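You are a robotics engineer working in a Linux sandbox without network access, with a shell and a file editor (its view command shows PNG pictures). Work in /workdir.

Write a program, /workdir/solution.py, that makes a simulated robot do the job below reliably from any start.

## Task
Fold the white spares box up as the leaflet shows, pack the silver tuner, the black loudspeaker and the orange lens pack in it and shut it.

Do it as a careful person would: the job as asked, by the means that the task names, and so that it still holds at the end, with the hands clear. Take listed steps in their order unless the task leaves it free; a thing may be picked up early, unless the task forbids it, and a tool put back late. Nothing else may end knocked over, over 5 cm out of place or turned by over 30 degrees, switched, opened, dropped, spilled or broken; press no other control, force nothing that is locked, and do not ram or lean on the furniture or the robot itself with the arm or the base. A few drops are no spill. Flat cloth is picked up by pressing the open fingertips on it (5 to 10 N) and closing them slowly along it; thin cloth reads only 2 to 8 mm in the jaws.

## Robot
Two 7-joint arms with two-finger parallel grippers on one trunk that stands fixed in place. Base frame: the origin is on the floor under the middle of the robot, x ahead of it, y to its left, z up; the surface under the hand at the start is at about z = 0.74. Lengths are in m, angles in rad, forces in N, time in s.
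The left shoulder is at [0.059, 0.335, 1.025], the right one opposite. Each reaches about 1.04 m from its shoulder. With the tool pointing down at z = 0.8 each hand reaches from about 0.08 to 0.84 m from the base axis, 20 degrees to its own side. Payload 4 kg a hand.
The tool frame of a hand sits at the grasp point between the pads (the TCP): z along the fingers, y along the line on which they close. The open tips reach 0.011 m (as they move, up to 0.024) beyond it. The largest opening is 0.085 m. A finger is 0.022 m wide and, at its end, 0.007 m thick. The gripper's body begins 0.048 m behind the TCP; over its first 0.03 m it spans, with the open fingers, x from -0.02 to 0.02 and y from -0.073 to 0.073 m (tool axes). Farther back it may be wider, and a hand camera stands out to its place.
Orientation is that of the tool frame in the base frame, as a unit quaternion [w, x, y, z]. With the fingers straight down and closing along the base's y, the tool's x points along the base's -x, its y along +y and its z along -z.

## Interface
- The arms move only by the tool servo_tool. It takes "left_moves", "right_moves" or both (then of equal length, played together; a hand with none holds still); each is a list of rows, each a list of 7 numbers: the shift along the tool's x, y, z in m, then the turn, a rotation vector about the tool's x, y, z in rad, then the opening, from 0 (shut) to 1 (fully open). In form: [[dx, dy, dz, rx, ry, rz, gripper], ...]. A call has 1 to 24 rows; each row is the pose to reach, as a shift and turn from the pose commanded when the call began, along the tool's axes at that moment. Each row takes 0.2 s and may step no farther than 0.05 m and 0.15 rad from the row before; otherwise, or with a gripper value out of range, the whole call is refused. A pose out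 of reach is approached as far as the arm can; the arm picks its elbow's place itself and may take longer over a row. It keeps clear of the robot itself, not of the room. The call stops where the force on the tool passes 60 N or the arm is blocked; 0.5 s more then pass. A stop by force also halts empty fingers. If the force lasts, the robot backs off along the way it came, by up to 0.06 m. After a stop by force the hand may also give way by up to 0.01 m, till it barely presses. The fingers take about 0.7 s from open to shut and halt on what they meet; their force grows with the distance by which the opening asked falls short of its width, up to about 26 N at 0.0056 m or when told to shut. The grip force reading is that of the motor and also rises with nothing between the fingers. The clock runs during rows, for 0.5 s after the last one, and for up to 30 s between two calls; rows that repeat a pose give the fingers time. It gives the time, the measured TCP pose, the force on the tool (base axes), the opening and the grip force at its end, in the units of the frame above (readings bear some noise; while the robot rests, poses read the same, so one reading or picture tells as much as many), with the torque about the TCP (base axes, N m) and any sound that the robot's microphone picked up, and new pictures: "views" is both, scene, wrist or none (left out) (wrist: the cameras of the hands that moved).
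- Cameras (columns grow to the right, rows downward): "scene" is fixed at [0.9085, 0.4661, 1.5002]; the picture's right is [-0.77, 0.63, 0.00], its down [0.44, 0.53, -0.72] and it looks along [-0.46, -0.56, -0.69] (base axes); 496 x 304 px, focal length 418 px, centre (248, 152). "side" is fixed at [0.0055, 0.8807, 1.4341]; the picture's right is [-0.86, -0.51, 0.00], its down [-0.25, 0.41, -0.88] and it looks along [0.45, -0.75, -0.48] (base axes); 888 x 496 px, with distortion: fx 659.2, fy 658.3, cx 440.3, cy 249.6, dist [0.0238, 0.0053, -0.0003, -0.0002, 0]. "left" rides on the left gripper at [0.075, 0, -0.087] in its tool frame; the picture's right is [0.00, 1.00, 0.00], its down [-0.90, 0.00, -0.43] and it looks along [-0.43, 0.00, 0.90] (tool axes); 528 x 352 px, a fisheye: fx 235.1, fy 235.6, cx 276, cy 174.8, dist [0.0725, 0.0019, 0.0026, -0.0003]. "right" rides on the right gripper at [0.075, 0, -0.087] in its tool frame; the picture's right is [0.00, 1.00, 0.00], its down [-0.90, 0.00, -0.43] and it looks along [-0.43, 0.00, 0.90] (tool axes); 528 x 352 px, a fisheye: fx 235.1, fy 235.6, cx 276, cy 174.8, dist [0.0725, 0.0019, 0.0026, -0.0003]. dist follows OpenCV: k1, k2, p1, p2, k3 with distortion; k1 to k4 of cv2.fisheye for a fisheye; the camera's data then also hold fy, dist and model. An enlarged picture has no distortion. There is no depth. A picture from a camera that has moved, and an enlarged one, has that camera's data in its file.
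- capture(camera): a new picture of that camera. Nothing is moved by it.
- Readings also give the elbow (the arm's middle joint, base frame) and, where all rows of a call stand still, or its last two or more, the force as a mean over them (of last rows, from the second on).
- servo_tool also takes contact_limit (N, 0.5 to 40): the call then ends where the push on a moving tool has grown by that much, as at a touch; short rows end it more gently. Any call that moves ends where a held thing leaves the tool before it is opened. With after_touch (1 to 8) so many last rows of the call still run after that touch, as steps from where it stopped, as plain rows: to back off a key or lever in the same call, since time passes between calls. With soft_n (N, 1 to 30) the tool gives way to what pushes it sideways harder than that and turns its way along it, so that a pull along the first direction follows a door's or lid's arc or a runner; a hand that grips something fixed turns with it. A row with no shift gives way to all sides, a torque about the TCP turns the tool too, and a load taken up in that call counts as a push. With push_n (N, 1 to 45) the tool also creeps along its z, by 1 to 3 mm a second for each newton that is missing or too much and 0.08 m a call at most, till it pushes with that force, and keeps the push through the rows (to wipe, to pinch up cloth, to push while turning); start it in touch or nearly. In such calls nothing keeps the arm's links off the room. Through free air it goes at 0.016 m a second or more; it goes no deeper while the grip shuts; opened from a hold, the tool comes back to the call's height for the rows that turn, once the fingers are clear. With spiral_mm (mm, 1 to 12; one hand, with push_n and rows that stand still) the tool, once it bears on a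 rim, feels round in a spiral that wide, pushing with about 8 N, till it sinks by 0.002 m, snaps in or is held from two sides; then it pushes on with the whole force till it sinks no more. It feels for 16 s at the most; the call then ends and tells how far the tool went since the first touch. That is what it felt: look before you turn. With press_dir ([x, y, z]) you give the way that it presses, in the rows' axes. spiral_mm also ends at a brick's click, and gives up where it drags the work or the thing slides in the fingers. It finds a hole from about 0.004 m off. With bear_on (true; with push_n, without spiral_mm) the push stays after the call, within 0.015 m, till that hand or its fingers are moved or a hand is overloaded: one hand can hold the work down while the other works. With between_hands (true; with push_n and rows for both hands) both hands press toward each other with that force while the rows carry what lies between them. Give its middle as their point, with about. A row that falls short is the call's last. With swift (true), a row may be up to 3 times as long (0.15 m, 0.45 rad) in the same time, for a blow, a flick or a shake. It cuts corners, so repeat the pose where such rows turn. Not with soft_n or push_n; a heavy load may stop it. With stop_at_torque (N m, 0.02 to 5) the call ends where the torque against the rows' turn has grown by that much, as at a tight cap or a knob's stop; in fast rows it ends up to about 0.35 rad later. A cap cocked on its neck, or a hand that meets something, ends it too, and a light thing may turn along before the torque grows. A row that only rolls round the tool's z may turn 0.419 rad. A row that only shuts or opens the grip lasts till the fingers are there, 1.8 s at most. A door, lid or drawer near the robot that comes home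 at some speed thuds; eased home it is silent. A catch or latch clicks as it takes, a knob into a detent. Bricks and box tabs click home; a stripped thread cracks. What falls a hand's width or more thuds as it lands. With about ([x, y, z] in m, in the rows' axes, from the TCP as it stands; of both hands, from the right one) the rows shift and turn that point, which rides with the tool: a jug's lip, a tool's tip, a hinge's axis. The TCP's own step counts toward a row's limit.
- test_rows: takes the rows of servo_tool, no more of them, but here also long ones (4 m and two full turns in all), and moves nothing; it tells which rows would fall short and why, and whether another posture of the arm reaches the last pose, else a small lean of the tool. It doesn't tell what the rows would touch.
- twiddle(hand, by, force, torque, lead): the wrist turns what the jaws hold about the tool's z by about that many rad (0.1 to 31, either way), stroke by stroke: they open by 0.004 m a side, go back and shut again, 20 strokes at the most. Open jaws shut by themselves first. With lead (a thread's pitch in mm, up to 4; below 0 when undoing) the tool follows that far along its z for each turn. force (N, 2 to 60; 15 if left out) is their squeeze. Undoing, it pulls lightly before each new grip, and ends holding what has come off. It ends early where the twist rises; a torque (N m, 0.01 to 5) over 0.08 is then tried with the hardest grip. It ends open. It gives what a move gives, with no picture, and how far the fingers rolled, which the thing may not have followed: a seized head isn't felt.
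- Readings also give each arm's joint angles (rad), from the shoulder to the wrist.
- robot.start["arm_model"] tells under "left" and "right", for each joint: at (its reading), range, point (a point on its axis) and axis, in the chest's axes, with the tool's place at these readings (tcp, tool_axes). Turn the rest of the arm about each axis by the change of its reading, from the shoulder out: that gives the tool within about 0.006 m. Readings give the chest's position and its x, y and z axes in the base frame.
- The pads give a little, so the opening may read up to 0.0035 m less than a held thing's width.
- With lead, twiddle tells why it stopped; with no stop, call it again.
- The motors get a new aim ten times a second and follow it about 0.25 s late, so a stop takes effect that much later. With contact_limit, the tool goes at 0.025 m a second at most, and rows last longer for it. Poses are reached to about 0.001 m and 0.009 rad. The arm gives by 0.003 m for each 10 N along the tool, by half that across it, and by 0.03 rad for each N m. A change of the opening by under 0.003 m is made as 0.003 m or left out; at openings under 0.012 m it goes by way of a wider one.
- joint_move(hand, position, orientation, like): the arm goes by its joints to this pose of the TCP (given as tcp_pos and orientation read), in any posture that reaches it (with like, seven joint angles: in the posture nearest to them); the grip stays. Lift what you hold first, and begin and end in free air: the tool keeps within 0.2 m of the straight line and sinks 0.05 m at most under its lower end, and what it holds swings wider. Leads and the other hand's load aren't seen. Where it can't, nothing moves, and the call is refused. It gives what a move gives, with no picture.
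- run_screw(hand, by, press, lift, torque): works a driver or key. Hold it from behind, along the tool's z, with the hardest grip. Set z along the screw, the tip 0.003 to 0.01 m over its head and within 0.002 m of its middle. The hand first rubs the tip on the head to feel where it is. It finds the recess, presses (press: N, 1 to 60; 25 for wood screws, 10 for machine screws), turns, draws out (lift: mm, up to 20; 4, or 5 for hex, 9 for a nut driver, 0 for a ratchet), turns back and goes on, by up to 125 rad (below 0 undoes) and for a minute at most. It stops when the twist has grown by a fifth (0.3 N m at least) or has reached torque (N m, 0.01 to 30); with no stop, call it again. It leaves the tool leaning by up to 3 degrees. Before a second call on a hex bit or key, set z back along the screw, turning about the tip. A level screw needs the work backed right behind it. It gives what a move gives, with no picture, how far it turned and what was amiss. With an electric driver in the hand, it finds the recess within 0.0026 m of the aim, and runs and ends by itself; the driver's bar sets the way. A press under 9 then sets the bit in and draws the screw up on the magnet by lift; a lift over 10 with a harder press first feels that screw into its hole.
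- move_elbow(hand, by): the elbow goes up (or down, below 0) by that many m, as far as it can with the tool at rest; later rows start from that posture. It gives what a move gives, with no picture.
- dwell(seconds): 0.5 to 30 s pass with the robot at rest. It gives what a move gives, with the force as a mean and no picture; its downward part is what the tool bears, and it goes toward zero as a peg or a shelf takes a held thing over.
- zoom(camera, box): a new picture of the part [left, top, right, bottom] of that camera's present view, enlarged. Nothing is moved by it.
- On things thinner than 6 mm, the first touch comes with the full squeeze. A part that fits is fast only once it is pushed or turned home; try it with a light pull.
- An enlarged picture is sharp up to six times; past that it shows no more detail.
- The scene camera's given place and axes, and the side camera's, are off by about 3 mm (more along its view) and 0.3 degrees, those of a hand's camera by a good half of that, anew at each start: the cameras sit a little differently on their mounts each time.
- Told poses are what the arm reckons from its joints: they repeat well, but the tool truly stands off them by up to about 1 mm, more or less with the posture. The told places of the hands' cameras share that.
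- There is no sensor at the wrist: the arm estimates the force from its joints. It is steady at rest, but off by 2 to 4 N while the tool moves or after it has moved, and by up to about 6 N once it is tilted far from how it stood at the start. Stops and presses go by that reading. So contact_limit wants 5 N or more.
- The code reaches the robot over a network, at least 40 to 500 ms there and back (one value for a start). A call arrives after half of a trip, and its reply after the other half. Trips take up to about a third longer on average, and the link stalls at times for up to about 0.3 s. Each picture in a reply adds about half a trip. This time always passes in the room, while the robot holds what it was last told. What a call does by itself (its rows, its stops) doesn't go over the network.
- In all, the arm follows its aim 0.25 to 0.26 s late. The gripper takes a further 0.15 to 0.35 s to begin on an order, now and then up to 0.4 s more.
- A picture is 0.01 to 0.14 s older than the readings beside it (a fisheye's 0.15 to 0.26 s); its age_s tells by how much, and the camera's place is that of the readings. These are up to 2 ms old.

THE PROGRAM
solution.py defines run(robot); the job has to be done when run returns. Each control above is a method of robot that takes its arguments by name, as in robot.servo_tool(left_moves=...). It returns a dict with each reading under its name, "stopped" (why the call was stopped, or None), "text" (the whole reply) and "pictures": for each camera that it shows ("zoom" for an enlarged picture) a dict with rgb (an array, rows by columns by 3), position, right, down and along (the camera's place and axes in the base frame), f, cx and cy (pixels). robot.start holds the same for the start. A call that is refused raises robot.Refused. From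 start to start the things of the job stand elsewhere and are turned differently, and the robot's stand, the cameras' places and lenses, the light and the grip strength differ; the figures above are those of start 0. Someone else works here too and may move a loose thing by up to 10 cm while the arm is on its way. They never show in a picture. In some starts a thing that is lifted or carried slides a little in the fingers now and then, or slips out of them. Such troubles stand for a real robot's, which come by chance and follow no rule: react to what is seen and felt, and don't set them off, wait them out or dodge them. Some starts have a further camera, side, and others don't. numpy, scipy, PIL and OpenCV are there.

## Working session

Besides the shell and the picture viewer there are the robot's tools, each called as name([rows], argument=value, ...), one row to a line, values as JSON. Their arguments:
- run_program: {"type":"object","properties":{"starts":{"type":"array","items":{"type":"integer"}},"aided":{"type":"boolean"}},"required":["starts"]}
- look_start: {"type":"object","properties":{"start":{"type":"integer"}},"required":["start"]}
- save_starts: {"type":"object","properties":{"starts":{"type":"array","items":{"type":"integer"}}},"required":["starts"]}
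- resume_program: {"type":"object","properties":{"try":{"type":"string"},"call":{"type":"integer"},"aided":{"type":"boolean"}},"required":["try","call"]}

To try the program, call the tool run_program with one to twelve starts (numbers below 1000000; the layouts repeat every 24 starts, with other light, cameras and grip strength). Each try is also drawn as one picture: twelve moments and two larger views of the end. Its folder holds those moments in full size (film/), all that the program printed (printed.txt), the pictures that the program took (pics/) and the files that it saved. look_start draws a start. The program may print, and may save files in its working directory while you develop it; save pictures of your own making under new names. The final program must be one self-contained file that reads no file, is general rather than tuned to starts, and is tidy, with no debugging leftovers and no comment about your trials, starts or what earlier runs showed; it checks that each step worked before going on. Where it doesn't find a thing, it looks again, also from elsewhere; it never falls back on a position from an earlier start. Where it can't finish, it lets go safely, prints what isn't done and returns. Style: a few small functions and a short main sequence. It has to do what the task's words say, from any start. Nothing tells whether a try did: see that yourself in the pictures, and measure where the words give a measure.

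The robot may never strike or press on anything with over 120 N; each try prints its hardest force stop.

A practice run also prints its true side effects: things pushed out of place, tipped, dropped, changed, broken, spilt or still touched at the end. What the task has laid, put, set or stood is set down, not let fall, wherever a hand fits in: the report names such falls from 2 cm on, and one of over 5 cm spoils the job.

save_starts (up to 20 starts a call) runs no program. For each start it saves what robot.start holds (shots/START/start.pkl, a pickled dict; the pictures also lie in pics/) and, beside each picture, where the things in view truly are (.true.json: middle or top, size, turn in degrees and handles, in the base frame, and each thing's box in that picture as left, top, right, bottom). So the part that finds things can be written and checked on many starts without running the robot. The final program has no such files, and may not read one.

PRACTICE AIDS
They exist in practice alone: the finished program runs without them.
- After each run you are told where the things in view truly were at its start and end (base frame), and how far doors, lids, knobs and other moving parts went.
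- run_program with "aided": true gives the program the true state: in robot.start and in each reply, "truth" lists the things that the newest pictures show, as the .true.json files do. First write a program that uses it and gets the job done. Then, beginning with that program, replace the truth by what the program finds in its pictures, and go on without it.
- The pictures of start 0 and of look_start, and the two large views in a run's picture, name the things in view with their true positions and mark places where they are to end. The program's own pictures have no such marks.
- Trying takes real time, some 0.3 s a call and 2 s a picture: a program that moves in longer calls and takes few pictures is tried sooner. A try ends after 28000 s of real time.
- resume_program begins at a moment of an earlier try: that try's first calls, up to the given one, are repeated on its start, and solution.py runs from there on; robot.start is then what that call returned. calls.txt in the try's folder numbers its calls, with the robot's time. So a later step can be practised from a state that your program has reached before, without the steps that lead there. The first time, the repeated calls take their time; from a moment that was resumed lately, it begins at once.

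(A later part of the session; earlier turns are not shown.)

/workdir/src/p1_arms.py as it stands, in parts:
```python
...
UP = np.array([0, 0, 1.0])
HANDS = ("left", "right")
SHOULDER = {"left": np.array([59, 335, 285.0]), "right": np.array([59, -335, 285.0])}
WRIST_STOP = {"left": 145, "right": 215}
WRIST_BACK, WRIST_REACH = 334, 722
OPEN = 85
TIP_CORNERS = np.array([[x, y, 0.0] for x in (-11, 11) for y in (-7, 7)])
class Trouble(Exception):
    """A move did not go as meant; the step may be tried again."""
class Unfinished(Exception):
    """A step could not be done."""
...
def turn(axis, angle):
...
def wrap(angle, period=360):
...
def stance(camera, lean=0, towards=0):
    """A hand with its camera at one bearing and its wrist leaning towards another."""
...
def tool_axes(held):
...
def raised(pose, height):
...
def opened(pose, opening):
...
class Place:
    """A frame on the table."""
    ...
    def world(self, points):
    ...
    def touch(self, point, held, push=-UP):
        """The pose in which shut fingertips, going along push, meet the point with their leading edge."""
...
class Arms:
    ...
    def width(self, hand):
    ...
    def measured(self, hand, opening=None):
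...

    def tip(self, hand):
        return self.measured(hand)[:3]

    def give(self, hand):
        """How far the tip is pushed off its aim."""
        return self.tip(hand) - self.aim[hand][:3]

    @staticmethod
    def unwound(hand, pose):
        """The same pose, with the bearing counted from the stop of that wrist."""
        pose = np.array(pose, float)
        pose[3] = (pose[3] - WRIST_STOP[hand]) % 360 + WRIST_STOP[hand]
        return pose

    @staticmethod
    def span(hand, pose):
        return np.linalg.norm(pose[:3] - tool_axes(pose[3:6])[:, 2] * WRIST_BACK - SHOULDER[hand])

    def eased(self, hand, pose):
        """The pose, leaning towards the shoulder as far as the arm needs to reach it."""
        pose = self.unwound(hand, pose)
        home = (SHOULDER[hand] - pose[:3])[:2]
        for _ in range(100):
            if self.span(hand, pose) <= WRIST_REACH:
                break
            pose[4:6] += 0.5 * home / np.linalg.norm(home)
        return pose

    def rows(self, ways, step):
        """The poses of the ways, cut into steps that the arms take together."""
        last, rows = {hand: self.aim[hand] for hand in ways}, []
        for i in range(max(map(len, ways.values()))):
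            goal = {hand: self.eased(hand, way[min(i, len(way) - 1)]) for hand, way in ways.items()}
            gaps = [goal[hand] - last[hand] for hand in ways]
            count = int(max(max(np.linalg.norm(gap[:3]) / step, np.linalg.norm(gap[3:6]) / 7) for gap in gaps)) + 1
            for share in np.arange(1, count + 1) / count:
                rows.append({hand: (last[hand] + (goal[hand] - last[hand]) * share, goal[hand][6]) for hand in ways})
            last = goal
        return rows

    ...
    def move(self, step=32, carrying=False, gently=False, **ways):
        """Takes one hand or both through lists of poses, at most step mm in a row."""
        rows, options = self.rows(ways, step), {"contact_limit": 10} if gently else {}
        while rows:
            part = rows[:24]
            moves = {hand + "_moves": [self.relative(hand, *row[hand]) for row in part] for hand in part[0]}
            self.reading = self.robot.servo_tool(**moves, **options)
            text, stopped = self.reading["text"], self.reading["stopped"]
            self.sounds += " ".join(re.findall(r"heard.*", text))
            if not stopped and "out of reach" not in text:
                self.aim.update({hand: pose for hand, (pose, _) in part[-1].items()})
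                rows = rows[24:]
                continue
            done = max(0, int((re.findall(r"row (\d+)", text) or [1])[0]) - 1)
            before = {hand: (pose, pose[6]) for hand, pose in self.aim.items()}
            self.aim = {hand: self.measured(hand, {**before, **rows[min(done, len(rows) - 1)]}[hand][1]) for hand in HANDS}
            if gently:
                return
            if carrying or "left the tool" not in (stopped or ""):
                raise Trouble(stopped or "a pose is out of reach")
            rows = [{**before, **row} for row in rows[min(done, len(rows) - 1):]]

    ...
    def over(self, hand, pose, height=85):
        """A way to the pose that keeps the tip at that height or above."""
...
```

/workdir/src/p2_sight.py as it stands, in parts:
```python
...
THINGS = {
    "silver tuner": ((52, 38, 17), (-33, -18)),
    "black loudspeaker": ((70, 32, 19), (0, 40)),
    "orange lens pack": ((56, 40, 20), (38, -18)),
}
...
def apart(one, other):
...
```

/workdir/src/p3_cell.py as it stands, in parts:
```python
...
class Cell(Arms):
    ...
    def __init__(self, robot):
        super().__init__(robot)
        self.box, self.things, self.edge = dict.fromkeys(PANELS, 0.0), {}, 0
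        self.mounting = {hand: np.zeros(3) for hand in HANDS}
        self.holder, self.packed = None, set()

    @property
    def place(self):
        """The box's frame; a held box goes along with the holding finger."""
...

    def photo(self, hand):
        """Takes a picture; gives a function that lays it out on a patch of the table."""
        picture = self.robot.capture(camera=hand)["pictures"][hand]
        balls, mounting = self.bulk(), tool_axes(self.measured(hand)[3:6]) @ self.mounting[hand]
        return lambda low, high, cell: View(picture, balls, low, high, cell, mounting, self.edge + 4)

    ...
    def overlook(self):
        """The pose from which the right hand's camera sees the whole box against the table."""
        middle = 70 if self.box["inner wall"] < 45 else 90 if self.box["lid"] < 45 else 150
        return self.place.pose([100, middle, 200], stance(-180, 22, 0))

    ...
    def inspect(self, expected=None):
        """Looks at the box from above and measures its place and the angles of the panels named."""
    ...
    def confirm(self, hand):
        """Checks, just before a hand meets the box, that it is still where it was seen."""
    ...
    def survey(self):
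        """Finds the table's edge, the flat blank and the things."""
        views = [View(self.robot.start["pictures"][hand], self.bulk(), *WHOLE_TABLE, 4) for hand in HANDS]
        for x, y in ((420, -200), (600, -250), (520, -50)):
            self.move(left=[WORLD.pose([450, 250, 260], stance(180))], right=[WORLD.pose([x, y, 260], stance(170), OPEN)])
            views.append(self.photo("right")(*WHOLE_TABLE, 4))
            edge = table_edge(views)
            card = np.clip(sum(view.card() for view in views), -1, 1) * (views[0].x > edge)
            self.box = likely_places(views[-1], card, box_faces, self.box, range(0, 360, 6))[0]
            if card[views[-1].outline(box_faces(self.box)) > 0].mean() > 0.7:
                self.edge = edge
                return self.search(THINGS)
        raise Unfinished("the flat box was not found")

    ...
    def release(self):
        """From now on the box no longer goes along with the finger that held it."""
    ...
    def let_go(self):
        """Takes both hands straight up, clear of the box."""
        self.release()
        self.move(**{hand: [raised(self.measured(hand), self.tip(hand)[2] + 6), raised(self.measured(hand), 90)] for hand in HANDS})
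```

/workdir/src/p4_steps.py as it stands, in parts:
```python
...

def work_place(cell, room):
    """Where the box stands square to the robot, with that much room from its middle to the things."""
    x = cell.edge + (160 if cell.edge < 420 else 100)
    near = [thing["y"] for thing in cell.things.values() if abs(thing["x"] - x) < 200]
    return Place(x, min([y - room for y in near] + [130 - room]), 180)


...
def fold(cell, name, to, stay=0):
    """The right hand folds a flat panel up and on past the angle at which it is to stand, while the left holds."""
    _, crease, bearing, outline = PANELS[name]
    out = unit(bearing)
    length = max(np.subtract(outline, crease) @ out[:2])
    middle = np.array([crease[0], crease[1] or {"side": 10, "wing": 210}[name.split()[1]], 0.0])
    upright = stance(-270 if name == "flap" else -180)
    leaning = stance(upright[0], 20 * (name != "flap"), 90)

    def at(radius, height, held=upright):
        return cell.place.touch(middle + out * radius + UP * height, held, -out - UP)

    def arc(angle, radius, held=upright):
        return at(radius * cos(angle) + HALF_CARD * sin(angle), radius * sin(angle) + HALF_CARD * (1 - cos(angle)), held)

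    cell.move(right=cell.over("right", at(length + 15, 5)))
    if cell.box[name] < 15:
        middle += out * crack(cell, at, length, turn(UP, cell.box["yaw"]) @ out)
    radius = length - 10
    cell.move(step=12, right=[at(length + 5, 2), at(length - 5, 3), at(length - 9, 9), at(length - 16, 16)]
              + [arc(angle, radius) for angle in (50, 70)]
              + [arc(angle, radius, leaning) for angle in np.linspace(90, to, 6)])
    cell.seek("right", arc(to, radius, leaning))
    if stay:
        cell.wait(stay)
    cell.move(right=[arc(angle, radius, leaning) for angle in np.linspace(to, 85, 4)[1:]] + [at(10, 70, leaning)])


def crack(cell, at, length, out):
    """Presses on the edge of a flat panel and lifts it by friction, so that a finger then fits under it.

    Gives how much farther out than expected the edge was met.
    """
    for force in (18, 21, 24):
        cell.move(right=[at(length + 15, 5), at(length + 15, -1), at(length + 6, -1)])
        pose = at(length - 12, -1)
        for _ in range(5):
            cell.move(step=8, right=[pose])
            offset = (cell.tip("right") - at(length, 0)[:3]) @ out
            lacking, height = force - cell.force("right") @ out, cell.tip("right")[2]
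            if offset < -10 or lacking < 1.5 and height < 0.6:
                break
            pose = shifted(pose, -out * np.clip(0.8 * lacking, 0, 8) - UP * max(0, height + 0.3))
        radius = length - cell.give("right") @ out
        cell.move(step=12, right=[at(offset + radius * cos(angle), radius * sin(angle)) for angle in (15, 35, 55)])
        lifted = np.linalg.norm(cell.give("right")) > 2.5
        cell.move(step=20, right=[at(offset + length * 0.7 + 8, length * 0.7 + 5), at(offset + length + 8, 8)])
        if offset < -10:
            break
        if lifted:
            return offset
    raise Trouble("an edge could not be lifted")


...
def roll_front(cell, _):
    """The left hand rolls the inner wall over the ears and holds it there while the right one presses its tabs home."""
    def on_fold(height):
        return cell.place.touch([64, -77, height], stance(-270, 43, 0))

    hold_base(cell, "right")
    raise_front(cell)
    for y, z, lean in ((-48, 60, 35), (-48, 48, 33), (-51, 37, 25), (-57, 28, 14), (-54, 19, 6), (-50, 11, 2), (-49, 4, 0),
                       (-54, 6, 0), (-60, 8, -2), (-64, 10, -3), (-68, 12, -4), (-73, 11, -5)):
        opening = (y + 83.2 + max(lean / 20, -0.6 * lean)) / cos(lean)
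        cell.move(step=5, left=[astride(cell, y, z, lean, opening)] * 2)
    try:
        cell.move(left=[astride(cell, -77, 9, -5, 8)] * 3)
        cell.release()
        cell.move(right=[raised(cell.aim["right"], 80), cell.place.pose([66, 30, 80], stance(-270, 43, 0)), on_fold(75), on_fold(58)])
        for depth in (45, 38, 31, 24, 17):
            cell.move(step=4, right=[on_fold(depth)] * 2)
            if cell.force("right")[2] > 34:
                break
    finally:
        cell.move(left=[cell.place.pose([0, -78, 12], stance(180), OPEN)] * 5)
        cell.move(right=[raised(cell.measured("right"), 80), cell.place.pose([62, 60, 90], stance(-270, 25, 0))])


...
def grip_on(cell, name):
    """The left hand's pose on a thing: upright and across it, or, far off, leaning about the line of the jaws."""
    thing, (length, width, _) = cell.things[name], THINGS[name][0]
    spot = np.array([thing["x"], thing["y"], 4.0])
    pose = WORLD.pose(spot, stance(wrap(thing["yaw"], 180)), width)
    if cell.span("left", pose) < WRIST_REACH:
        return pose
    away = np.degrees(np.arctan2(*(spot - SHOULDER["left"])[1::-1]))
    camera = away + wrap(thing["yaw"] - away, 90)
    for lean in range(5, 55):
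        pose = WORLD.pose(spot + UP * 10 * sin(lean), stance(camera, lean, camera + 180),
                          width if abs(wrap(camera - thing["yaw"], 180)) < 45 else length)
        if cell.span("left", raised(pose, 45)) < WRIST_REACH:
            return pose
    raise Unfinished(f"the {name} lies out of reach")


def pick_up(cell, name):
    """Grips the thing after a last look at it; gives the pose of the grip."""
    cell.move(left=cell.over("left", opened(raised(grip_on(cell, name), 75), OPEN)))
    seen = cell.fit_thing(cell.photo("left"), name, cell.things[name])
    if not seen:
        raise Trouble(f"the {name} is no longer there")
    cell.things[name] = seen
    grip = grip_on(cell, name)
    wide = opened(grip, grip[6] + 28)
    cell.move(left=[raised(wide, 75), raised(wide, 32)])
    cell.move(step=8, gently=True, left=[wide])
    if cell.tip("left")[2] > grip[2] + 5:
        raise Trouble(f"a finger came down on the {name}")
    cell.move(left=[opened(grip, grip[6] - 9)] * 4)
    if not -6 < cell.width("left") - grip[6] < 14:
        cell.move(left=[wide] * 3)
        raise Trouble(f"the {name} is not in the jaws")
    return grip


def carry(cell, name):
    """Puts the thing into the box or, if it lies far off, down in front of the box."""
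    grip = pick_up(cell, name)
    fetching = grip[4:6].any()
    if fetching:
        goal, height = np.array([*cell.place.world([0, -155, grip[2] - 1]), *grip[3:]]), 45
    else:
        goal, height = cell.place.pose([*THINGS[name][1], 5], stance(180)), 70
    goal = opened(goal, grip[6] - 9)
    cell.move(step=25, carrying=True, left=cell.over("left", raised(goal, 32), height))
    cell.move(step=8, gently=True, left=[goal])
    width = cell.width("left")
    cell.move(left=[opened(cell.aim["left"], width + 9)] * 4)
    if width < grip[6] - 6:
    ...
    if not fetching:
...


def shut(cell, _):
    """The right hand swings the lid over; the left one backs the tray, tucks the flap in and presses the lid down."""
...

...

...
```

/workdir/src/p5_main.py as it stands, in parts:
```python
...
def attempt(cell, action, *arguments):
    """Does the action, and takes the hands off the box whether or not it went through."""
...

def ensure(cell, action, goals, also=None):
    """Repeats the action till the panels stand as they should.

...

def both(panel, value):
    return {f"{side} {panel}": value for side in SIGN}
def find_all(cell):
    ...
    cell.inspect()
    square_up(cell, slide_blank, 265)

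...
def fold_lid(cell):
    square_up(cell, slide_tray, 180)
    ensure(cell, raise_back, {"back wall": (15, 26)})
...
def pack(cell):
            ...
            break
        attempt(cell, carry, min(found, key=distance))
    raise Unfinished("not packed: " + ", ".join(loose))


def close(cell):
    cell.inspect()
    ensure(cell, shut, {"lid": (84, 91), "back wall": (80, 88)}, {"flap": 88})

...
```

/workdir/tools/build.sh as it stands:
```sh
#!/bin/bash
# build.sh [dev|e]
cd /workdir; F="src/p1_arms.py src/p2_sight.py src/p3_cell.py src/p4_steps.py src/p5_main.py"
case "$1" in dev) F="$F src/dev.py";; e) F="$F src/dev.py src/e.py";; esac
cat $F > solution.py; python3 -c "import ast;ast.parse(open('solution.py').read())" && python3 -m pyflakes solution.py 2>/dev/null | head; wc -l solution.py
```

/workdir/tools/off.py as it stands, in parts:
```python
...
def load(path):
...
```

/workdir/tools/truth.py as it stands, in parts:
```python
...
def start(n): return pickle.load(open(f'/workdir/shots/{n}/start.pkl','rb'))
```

View /workdir/view/a.png

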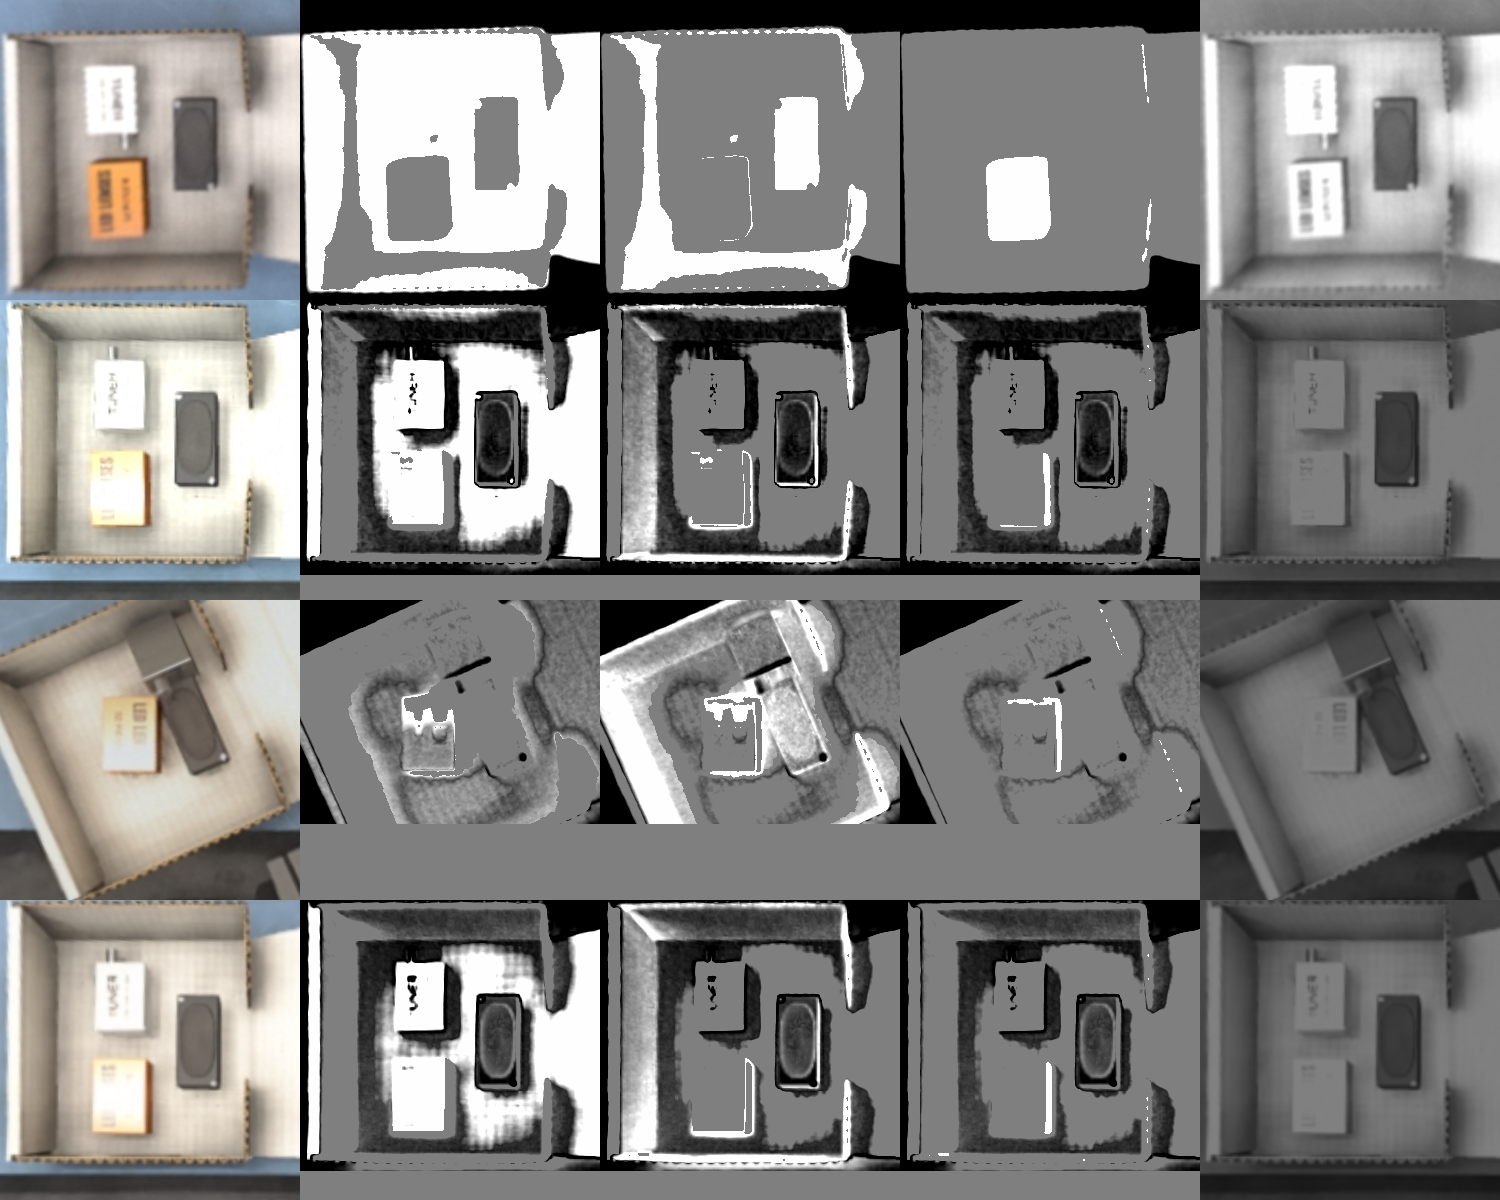

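```bash
cd /workdir; python3 - <<'EOF'
import pickle, numpy as np
for s in range(24):
    d = pickle.load(open(f"shots/{s}/start.pkl","rb"))
    print(s, np.round(d["left_tcp_pos"],2), np.round(d["left_joint angles"],1), np.round(d["right_tcp_pos"],2), np.round(d["right_joint angles"],1))
EOF
```

```text
0 [0.5  0.2  1.05] [-0.2  0.5 -0.7  1.4  0.3  1.4  2.6] [ 0.46 -0.29  1.05] [-0.7  0.6 -1.5  1.6  0.6  1.5  2.4]
1 [0.49 0.22 0.98] [-0.2  0.5 -0.6  1.6  0.3  1.2  2.7] [ 0.44 -0.13  1.07] [ 0.   0.4 -0.7  1.4  0.2  1.4  2.4]
2 [0.53 0.14 1.03] [ 0.1  0.5 -0.5  1.3  0.2  1.4  2.6] [ 0.53 -0.36  0.98] [ 0.6  0.7  1.3  1.5 -0.7  1.4 -2.5]
3 [0.45 0.11 1.07] [ 0.2  0.4 -0.5  1.4  0.2  1.4  2.5] [ 0.55 -0.31  0.98] [-0.5  0.7 -1.1  1.4  0.6  1.4  2.6]
4 [0.47 0.27 1.04] [-0.6  0.5 -1.1  1.5  0.4  1.4  2.6] [ 0.44 -0.12  1.08] [ 0.1  0.4 -0.6  1.4  0.2  1.5  2.5]
5 [0.44 0.13 1.08] [-0.   0.4 -0.8  1.4  0.2  1.5  2.4] [ 0.48 -0.4   1.07] [ 0.5  0.4  1.   1.5 -0.3  1.5 -2.6]
6 [0.46 0.29 1.05] [-0.7  0.5 -1.3  1.5  0.5  1.4  2.6] [ 0.44 -0.14  1.07] [-0.   0.4 -0.7  1.4  0.2  1.4  2.5]
7 [0.45 0.11 1.06] [ 0.   0.4 -0.7  1.4  0.3  1.4  2.4] [ 0.47 -0.27  1.03] [-0.6  0.7 -1.4  1.6  0.6  1.5  2.4]
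8 [0.54 0.24 0.99] [-0.3  0.6 -0.8  1.4  0.4  1.3  2.6] [ 0.49 -0.24  1.04] [-0.5  0.6 -1.1  1.5  0.5  1.4  2.5]
9 [0.46 0.3  1.08] [-0.7  0.4 -1.1  1.5  0.3  1.5  2.7] [ 0.44 -0.13  1.04] [ 0.   0.4 -0.7  1.5  0.3  1.4  2.4]
10 [0.53 0.33 1.01] [ 0.5  0.5  0.8  1.5 -0.4  1.3 -2.8] [ 0.52 -0.17  0.98] [-0.1  0.6 -0.8  1.4  0.4  1.3  2.5]
11 [0.51 0.19 0.99] [-0.2  0.5 -0.8  1.5  0.4  1.3  2.5] [ 0.5  -0.22  0.99] [-0.3  0.5 -0.9  1.5  0.4  1.3  2.5]
12 [0.46 0.29 1.07] [-0.7  0.5 -1.2  1.5  0.4  1.5  2.6] [ 0.53 -0.1   0.99] [ 0.1  0.6 -0.6  1.3  0.3  1.3  2.4]
13 [0.51 0.18 0.98] [-0.1  0.6 -0.8  1.5  0.4  1.3  2.5] [ 0.49 -0.24  1.07] [-0.5  0.6 -1.2  1.4  0.5  1.5  2.5]
14 [0.49 0.24 1.05] [-0.1  0.3 -0.4  1.5  0.1  1.4  2.8] [ 0.5  -0.21  1.06] [-0.3  0.5 -0.9  1.4  0.4  1.5  2.5]
15 [0.43 0.17 1.06] [-0.1  0.3 -0.6  1.5  0.2  1.4  2.6] [ 0.47 -0.28  1.02] [-0.7  0.7 -1.5  1.6  0.7  1.5  2.4]
16 [0.51 0.18 1.02] [-0.1  0.5 -0.6  1.4  0.3  1.4  2.6] [ 0.48 -0.26  0.99] [-0.5  0.5 -0.9  1.6  0.4  1.2  2.6]
17 [0.51 0.18 1.03] [-0.1  0.5 -0.8  1.4  0.4  1.4  2.5] [ 0.5  -0.21  0.98] [-0.3  0.6 -0.9  1.5  0.4  1.2  2.5]
18 [0.51 0.39 1.03] [ 0.6  0.5  1.1  1.5 -0.5  1.4 -2.6] [ 0.52 -0.15  1.02] [-0.   0.6 -0.7  1.3  0.4  1.4  2.5]
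19 [0.5  0.21 1.01] [-0.1  0.5 -0.6  1.5  0.3  1.3  2.6] [ 0.46 -0.3   1.02] [-0.8  0.7 -1.5  1.6  0.7  1.5  2.4]
20 [0.41 0.2  1.08] [ 0.1  0.2 -0.4  1.6  0.1  1.4  2.7] [ 0.54 -0.09  1.01] [ 0.2  0.6 -0.5  1.2  0.3  1.4  2.5]
21 [0.42 0.18 1.08] [-0.   0.2 -0.5  1.5  0.1  1.4  2.6] [ 0.42 -0.18  1.08] [-0.2  0.3 -0.8  1.5  0.2  1.4  2.6]
22 [0.49 0.32 1.06] [-0.7  0.5 -1.1  1.5  0.4  1.5  2.7] [ 0.52 -0.15  0.99] [ 0.   0.6 -0.6  1.4  0.3  1.3  2.5]
23 [0.53 0.13 0.98] [ 0.1  0.6 -0.6  1.4  0.3  1.3  2.5] [ 0.44 -0.32  1.07] [-0.9  0.6 -1.6  1.6  0.6  1.6  2.5]
```

```bash
cd /workdir; cp -r src src_090; python3 - <<'EOF'
import re
def sub(path, old, new, count=1):
    s = open(path).read(); assert old in s, (path, old); open(path, "w").write(s.replace(old, new, count))
A, C, S, M = "src/p1_arms.py", "src/p3_cell.py", "src/p4_steps.py", "src/p5_main.py"
sub(A, '''WRIST_BACK, WRIST_REACH = 334, 722
''', '''WRIST_BACK, WRIST_FOLD, WRIST_REACH = 334, 250, 722
READY = {"left": ([0.49, 0.22, 1.0], [-0.2, 0.5, -0.6, 1.5, 0.3, 1.2, 2.7]),
         "right": ([0.48, -0.21, 1.0], [-0.3, 0.5, -0.9, 1.5, 0.4, 1.3, 2.5])}
''')
sub(A, '''    @staticmethod
    def span(hand, pose):
        return np.linalg.norm(pose[:3] - tool_axes(pose[3:6])[:, 2] * WRIST_BACK - SHOULDER[hand])

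    def eased(self, hand, pose):
        """The pose, leaning towards the shoulder as far as the arm needs to reach it."""
        pose = self.unwound(hand, pose)
        home = (SHOULDER[hand] - pose[:3])[:2]
        for _ in range(100):
            if self.span(hand, pose) <= WRIST_REACH:
                break
            pose[4:6] += 0.5 * home / np.linalg.norm(home)
        return pose
''', '''    @staticmethod
    def wrist(hand, pose):
        """Where the wrist is, from the shoulder."""
        return pose[:3] - tool_axes(pose[3:6])[:, 2] * WRIST_BACK - SHOULDER[hand]

    def reaches(self, hand, pose):
        return np.linalg.norm(self.wrist(hand, pose)) <= WRIST_REACH

    def eased(self, hand, pose):
        """The pose, leaning towards the shoulder or away from it as far as the arm needs to reach it."""
        pose = self.unwound(hand, pose)
        for _ in range(100):
            wrist = self.wrist(hand, pose)
            lacking = np.clip(np.linalg.norm(wrist), WRIST_FOLD, WRIST_REACH) - np.linalg.norm(wrist)
            if not lacking:
                break
            pose[4:6] += 0.5 * np.sign(lacking) * wrist[:2] / np.linalg.norm(wrist[:2])
        return pose

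    def get_ready(self):
        """Takes both arms to the posture from which their wrists turn as far as the job needs."""
        for hand, (position, joints) in READY.items():
            self.reading = self.robot.joint_move(hand=hand, position=position, orientation=[0, 0, 1, 0], like=joints)
            self.aim[hand] = self.measured(hand)
''')
sub(C, '''        self.holder, self.packed = None, set()
''', '''        self.holder, self.home, self.packed = None, None, set()
''')
sub(C, '''for hand in HANDS]
        for x, y in''', '''for hand in HANDS]
        self.get_ready()
        for x, y in''')
sub(C, '''        """Takes both hands straight up, clear of the box."""
        self.release()
''', '''        """Opens jaws that hold something and takes both hands straight up, clear of the box."""
        self.release()
        for hand in HANDS:
            if self.width(hand) > self.aim[hand][6] + 4:
                self.move(**{hand: [opened(self.aim[hand], self.width(hand) + 12)] * 4})
''')
sub(S, '''def work_place(cell, room):
    """Where the box stands square to the robot, with that much room from its middle to the things."""
    x = cell.edge + (160 if cell.edge < 420 else 100)
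    near = [thing["y"] for thing in cell.things.values() if abs(thing["x"] - x) < 200]
    return Place(x, min([y - room for y in near] + [130 - room]), 180)
''', '''def work_place(cell):
    """Where the box stands square to the robot, with room for the hands between it and the things."""
    x = cell.edge + (160 if cell.edge < 420 else 100)
    y, room, breadth = (-135, 265, 230) if cell.flat() else (-50, 170, 200)
    for thing in cell.things.values():
        if abs(thing["x"] - x) < breadth:
            y = min(y, thing["y"] - room * np.sqrt(1 - ((thing["x"] - x) / breadth) ** 2))
    return Place(x, y, 180)
''')
sub(C, '''    def photo(self, hand):''', '''    def flat(self):
        """Whether the front of the box still lies open."""
        return self.box["inner wall"] < 45

    def photo(self, hand):''')
sub(C, '''70 if self.box["inner wall"] < 45 else''', '''70 if self.flat() else''')
sub(S, '''    if cell.box[name] < 15:
        middle += out * crack(cell, at, length, turn(UP, cell.box["yaw"]) @ out)
''', '''    middle += out * crack(cell, at, length, turn(UP, cell.box["yaw"]) @ out)
''')
sub(S, '''    Gives how much farther out than expected the edge was met.
''', '''    Gives how much farther out than expected the edge was met; no edge is met where the panel is already up.
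''')
sub(S, '''            if offset < -10 or lacking < 1.5 and height < 0.6:
                break
''', '''            if offset < -10:
                return 0
            if lacking < 1.5 and height < 0.6:
                break
''')
sub(S, '''        if offset < -10:
            break
        if lifted:''', '''        if lifted:''')
sub(S, '''        return cell.place.touch([64, -77, height], stance(-270, 43, 0))
''', '''        return cell.place.touch([64, -77, height], stance(-295, 43, -25))

    def beside():
        return cell.place.pose([105, 10, 90], stance(-280, 12, -25))
''')
sub(S, '''cell.place.pose([66, 30, 80], stance(-270, 43, 0)), on_fold(75)''', '''beside(), on_fold(75)''')
sub(S, '''cell.place.pose([62, 60, 90], stance(-270, 25, 0))])''', '''beside()])''')
sub(S, '''    if cell.span("left", pose) < WRIST_REACH:''', '''    if cell.reaches("left", pose):''')
sub(S, '''        if cell.span("left", raised(pose, 45)) < WRIST_REACH:''', '''        if cell.reaches("left", raised(pose, 45)):''')
s = open(S).read()
i, j = s.index("def carry(cell, name):"), s.index("def shut(cell, _):")
s = s[:i] + '''def lower(cell, goal):
    """Takes the thing in the left hand over the rim's height to the goal and lowers it till it bears."""
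    cell.move(step=25, carrying=True, left=cell.over("left", raised(goal, 70), 70))
    cell.confirm("right")
    cell.move(step=8, carrying=True, gently=True, left=[goal])
    if cell.tip("left")[2] > goal[2] + 26:
        raise Trouble("something is in the way")


def carry(cell, name):
    """Puts the thing into the box or, if it lies far off, down in front of the box."""
    grip = pick_up(cell, name)
    fetching = grip[4:6].any()
    if fetching:
        goal = np.array([*cell.place.world([0, -155, grip[2] - 1]), *grip[3:]])
    else:
        goal = opened(cell.place.pose([*THINGS[name][1], 5], stance(180)), grip[6])
    try:
        lower(cell, goal)
    except Trouble:
        if cell.width("left") > grip[6] + 3:
            cell.move(step=25, carrying=True, left=cell.over("left", raised(grip, 32), 70))
            cell.move(step=8, gently=True, left=[grip])
        raise
    if cell.width("left") < grip[6] + 3:
        raise Trouble(f"the {name} has slipped")
    if not fetching:
        cell.packed.add(name)
        del cell.things[name]


''' + s[j:]
s = s.replace('''    """Grips the thing after a last look at it; gives the pose of the grip."""''', '''    """Grips the thing after a last look at it; gives the pose that holds it."""''')
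s = s.replace('''    cell.move(left=[opened(grip, grip[6] - 9)] * 4)
    if not -6 < cell.width("left") - grip[6] < 14:
        cell.move(left=[wide] * 3)
        raise Trouble(f"the {name} is not in the jaws")
    return grip
''', '''    cell.move(left=[opened(grip, grip[6] - 9)] * 4)
    if not -6 < cell.width("left") - grip[6] < 14:
        cell.move(left=[wide] * 3)
        raise Trouble(f"the {name} is not in the jaws")
    return opened(grip, grip[6] - 9)
''')
open(S, "w").write(s)
sub(A, '''            if gently:
                return
            if carrying or "left the tool" not in (stopped or ""):
                raise Trouble(stopped or "a pose is out of reach")
''', '''            lost = "left the tool" in (stopped or "")
            if gently and not lost:
                return
            if carrying or not lost:
                raise Trouble(stopped or "a pose is out of reach")
''')
s = open(M).read()
i, j = s.index("def ensure("), s.index("def both(")
s = s[:i] + '''def off(cell, place, distance, angle):
    """Whether the box is farther than that from the place."""
    return apart(cell.box, vars(place)) > distance or abs(wrap(cell.box["yaw"] - place.yaw)) > angle


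def square_up(cell):
    """Slides the box to where both hands reach all of it."""
    cell.home = work_place(cell)
    for _ in range(5):
        if not off(cell, cell.home, 12, 3):
            return
        attempt(cell, slide_blank if cell.flat() else slide_tray, cell.home)
        cell.inspect()
    raise Unfinished("the box would not slide to where both hands reach it")


def keep_square(cell):
    if off(cell, cell.home, 45, 12):
        square_up(cell)


def ensure(cell, action, goals, also=None):
    """Repeats the action till the panels stand as they should.

    goals: {panel: (least angle, usual angle)}; also: usual angles of other panels that the action moves.
    """
    pending = list(goals)
    for _ in range(4):
        keep_square(cell)
        attempt(cell, action, pending)
        cell.inspect({**{name: usual for name, (_, usual) in goals.items()}, **(also or {})})
        pending = [name for name, (least, _) in goals.items() if cell.box[name] < least]
        if not pending:
            return
    raise Unfinished("the box's " + " and ".join(pending) + " would not fold")


''' + s[j:]
s = s.replace("square_up(cell, slide_blank, 265)", "square_up(cell)").replace("square_up(cell, slide_tray, 180)", "square_up(cell)")
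s = s.replace('''        attempt(cell, carry, min(found, key=distance))
''', '''        attempt(cell, carry, min(found, key=distance))
        cell.inspect()
        keep_square(cell)
''').replace('''def close(cell):
    cell.inspect()
''', '''def close(cell):
''')
open(M, "w").write(s)
EOF
sh tools/build.sh dev
```

```text
1178 solution.py
```

```bash
cd /workdir; sed -i 's/self.width(hand) + 12)\] \* 4/self.width(hand) + 9)] * 4/' src/p3_cell.py; sh tools/build.sh dev
```

```text
1178 solution.py
```

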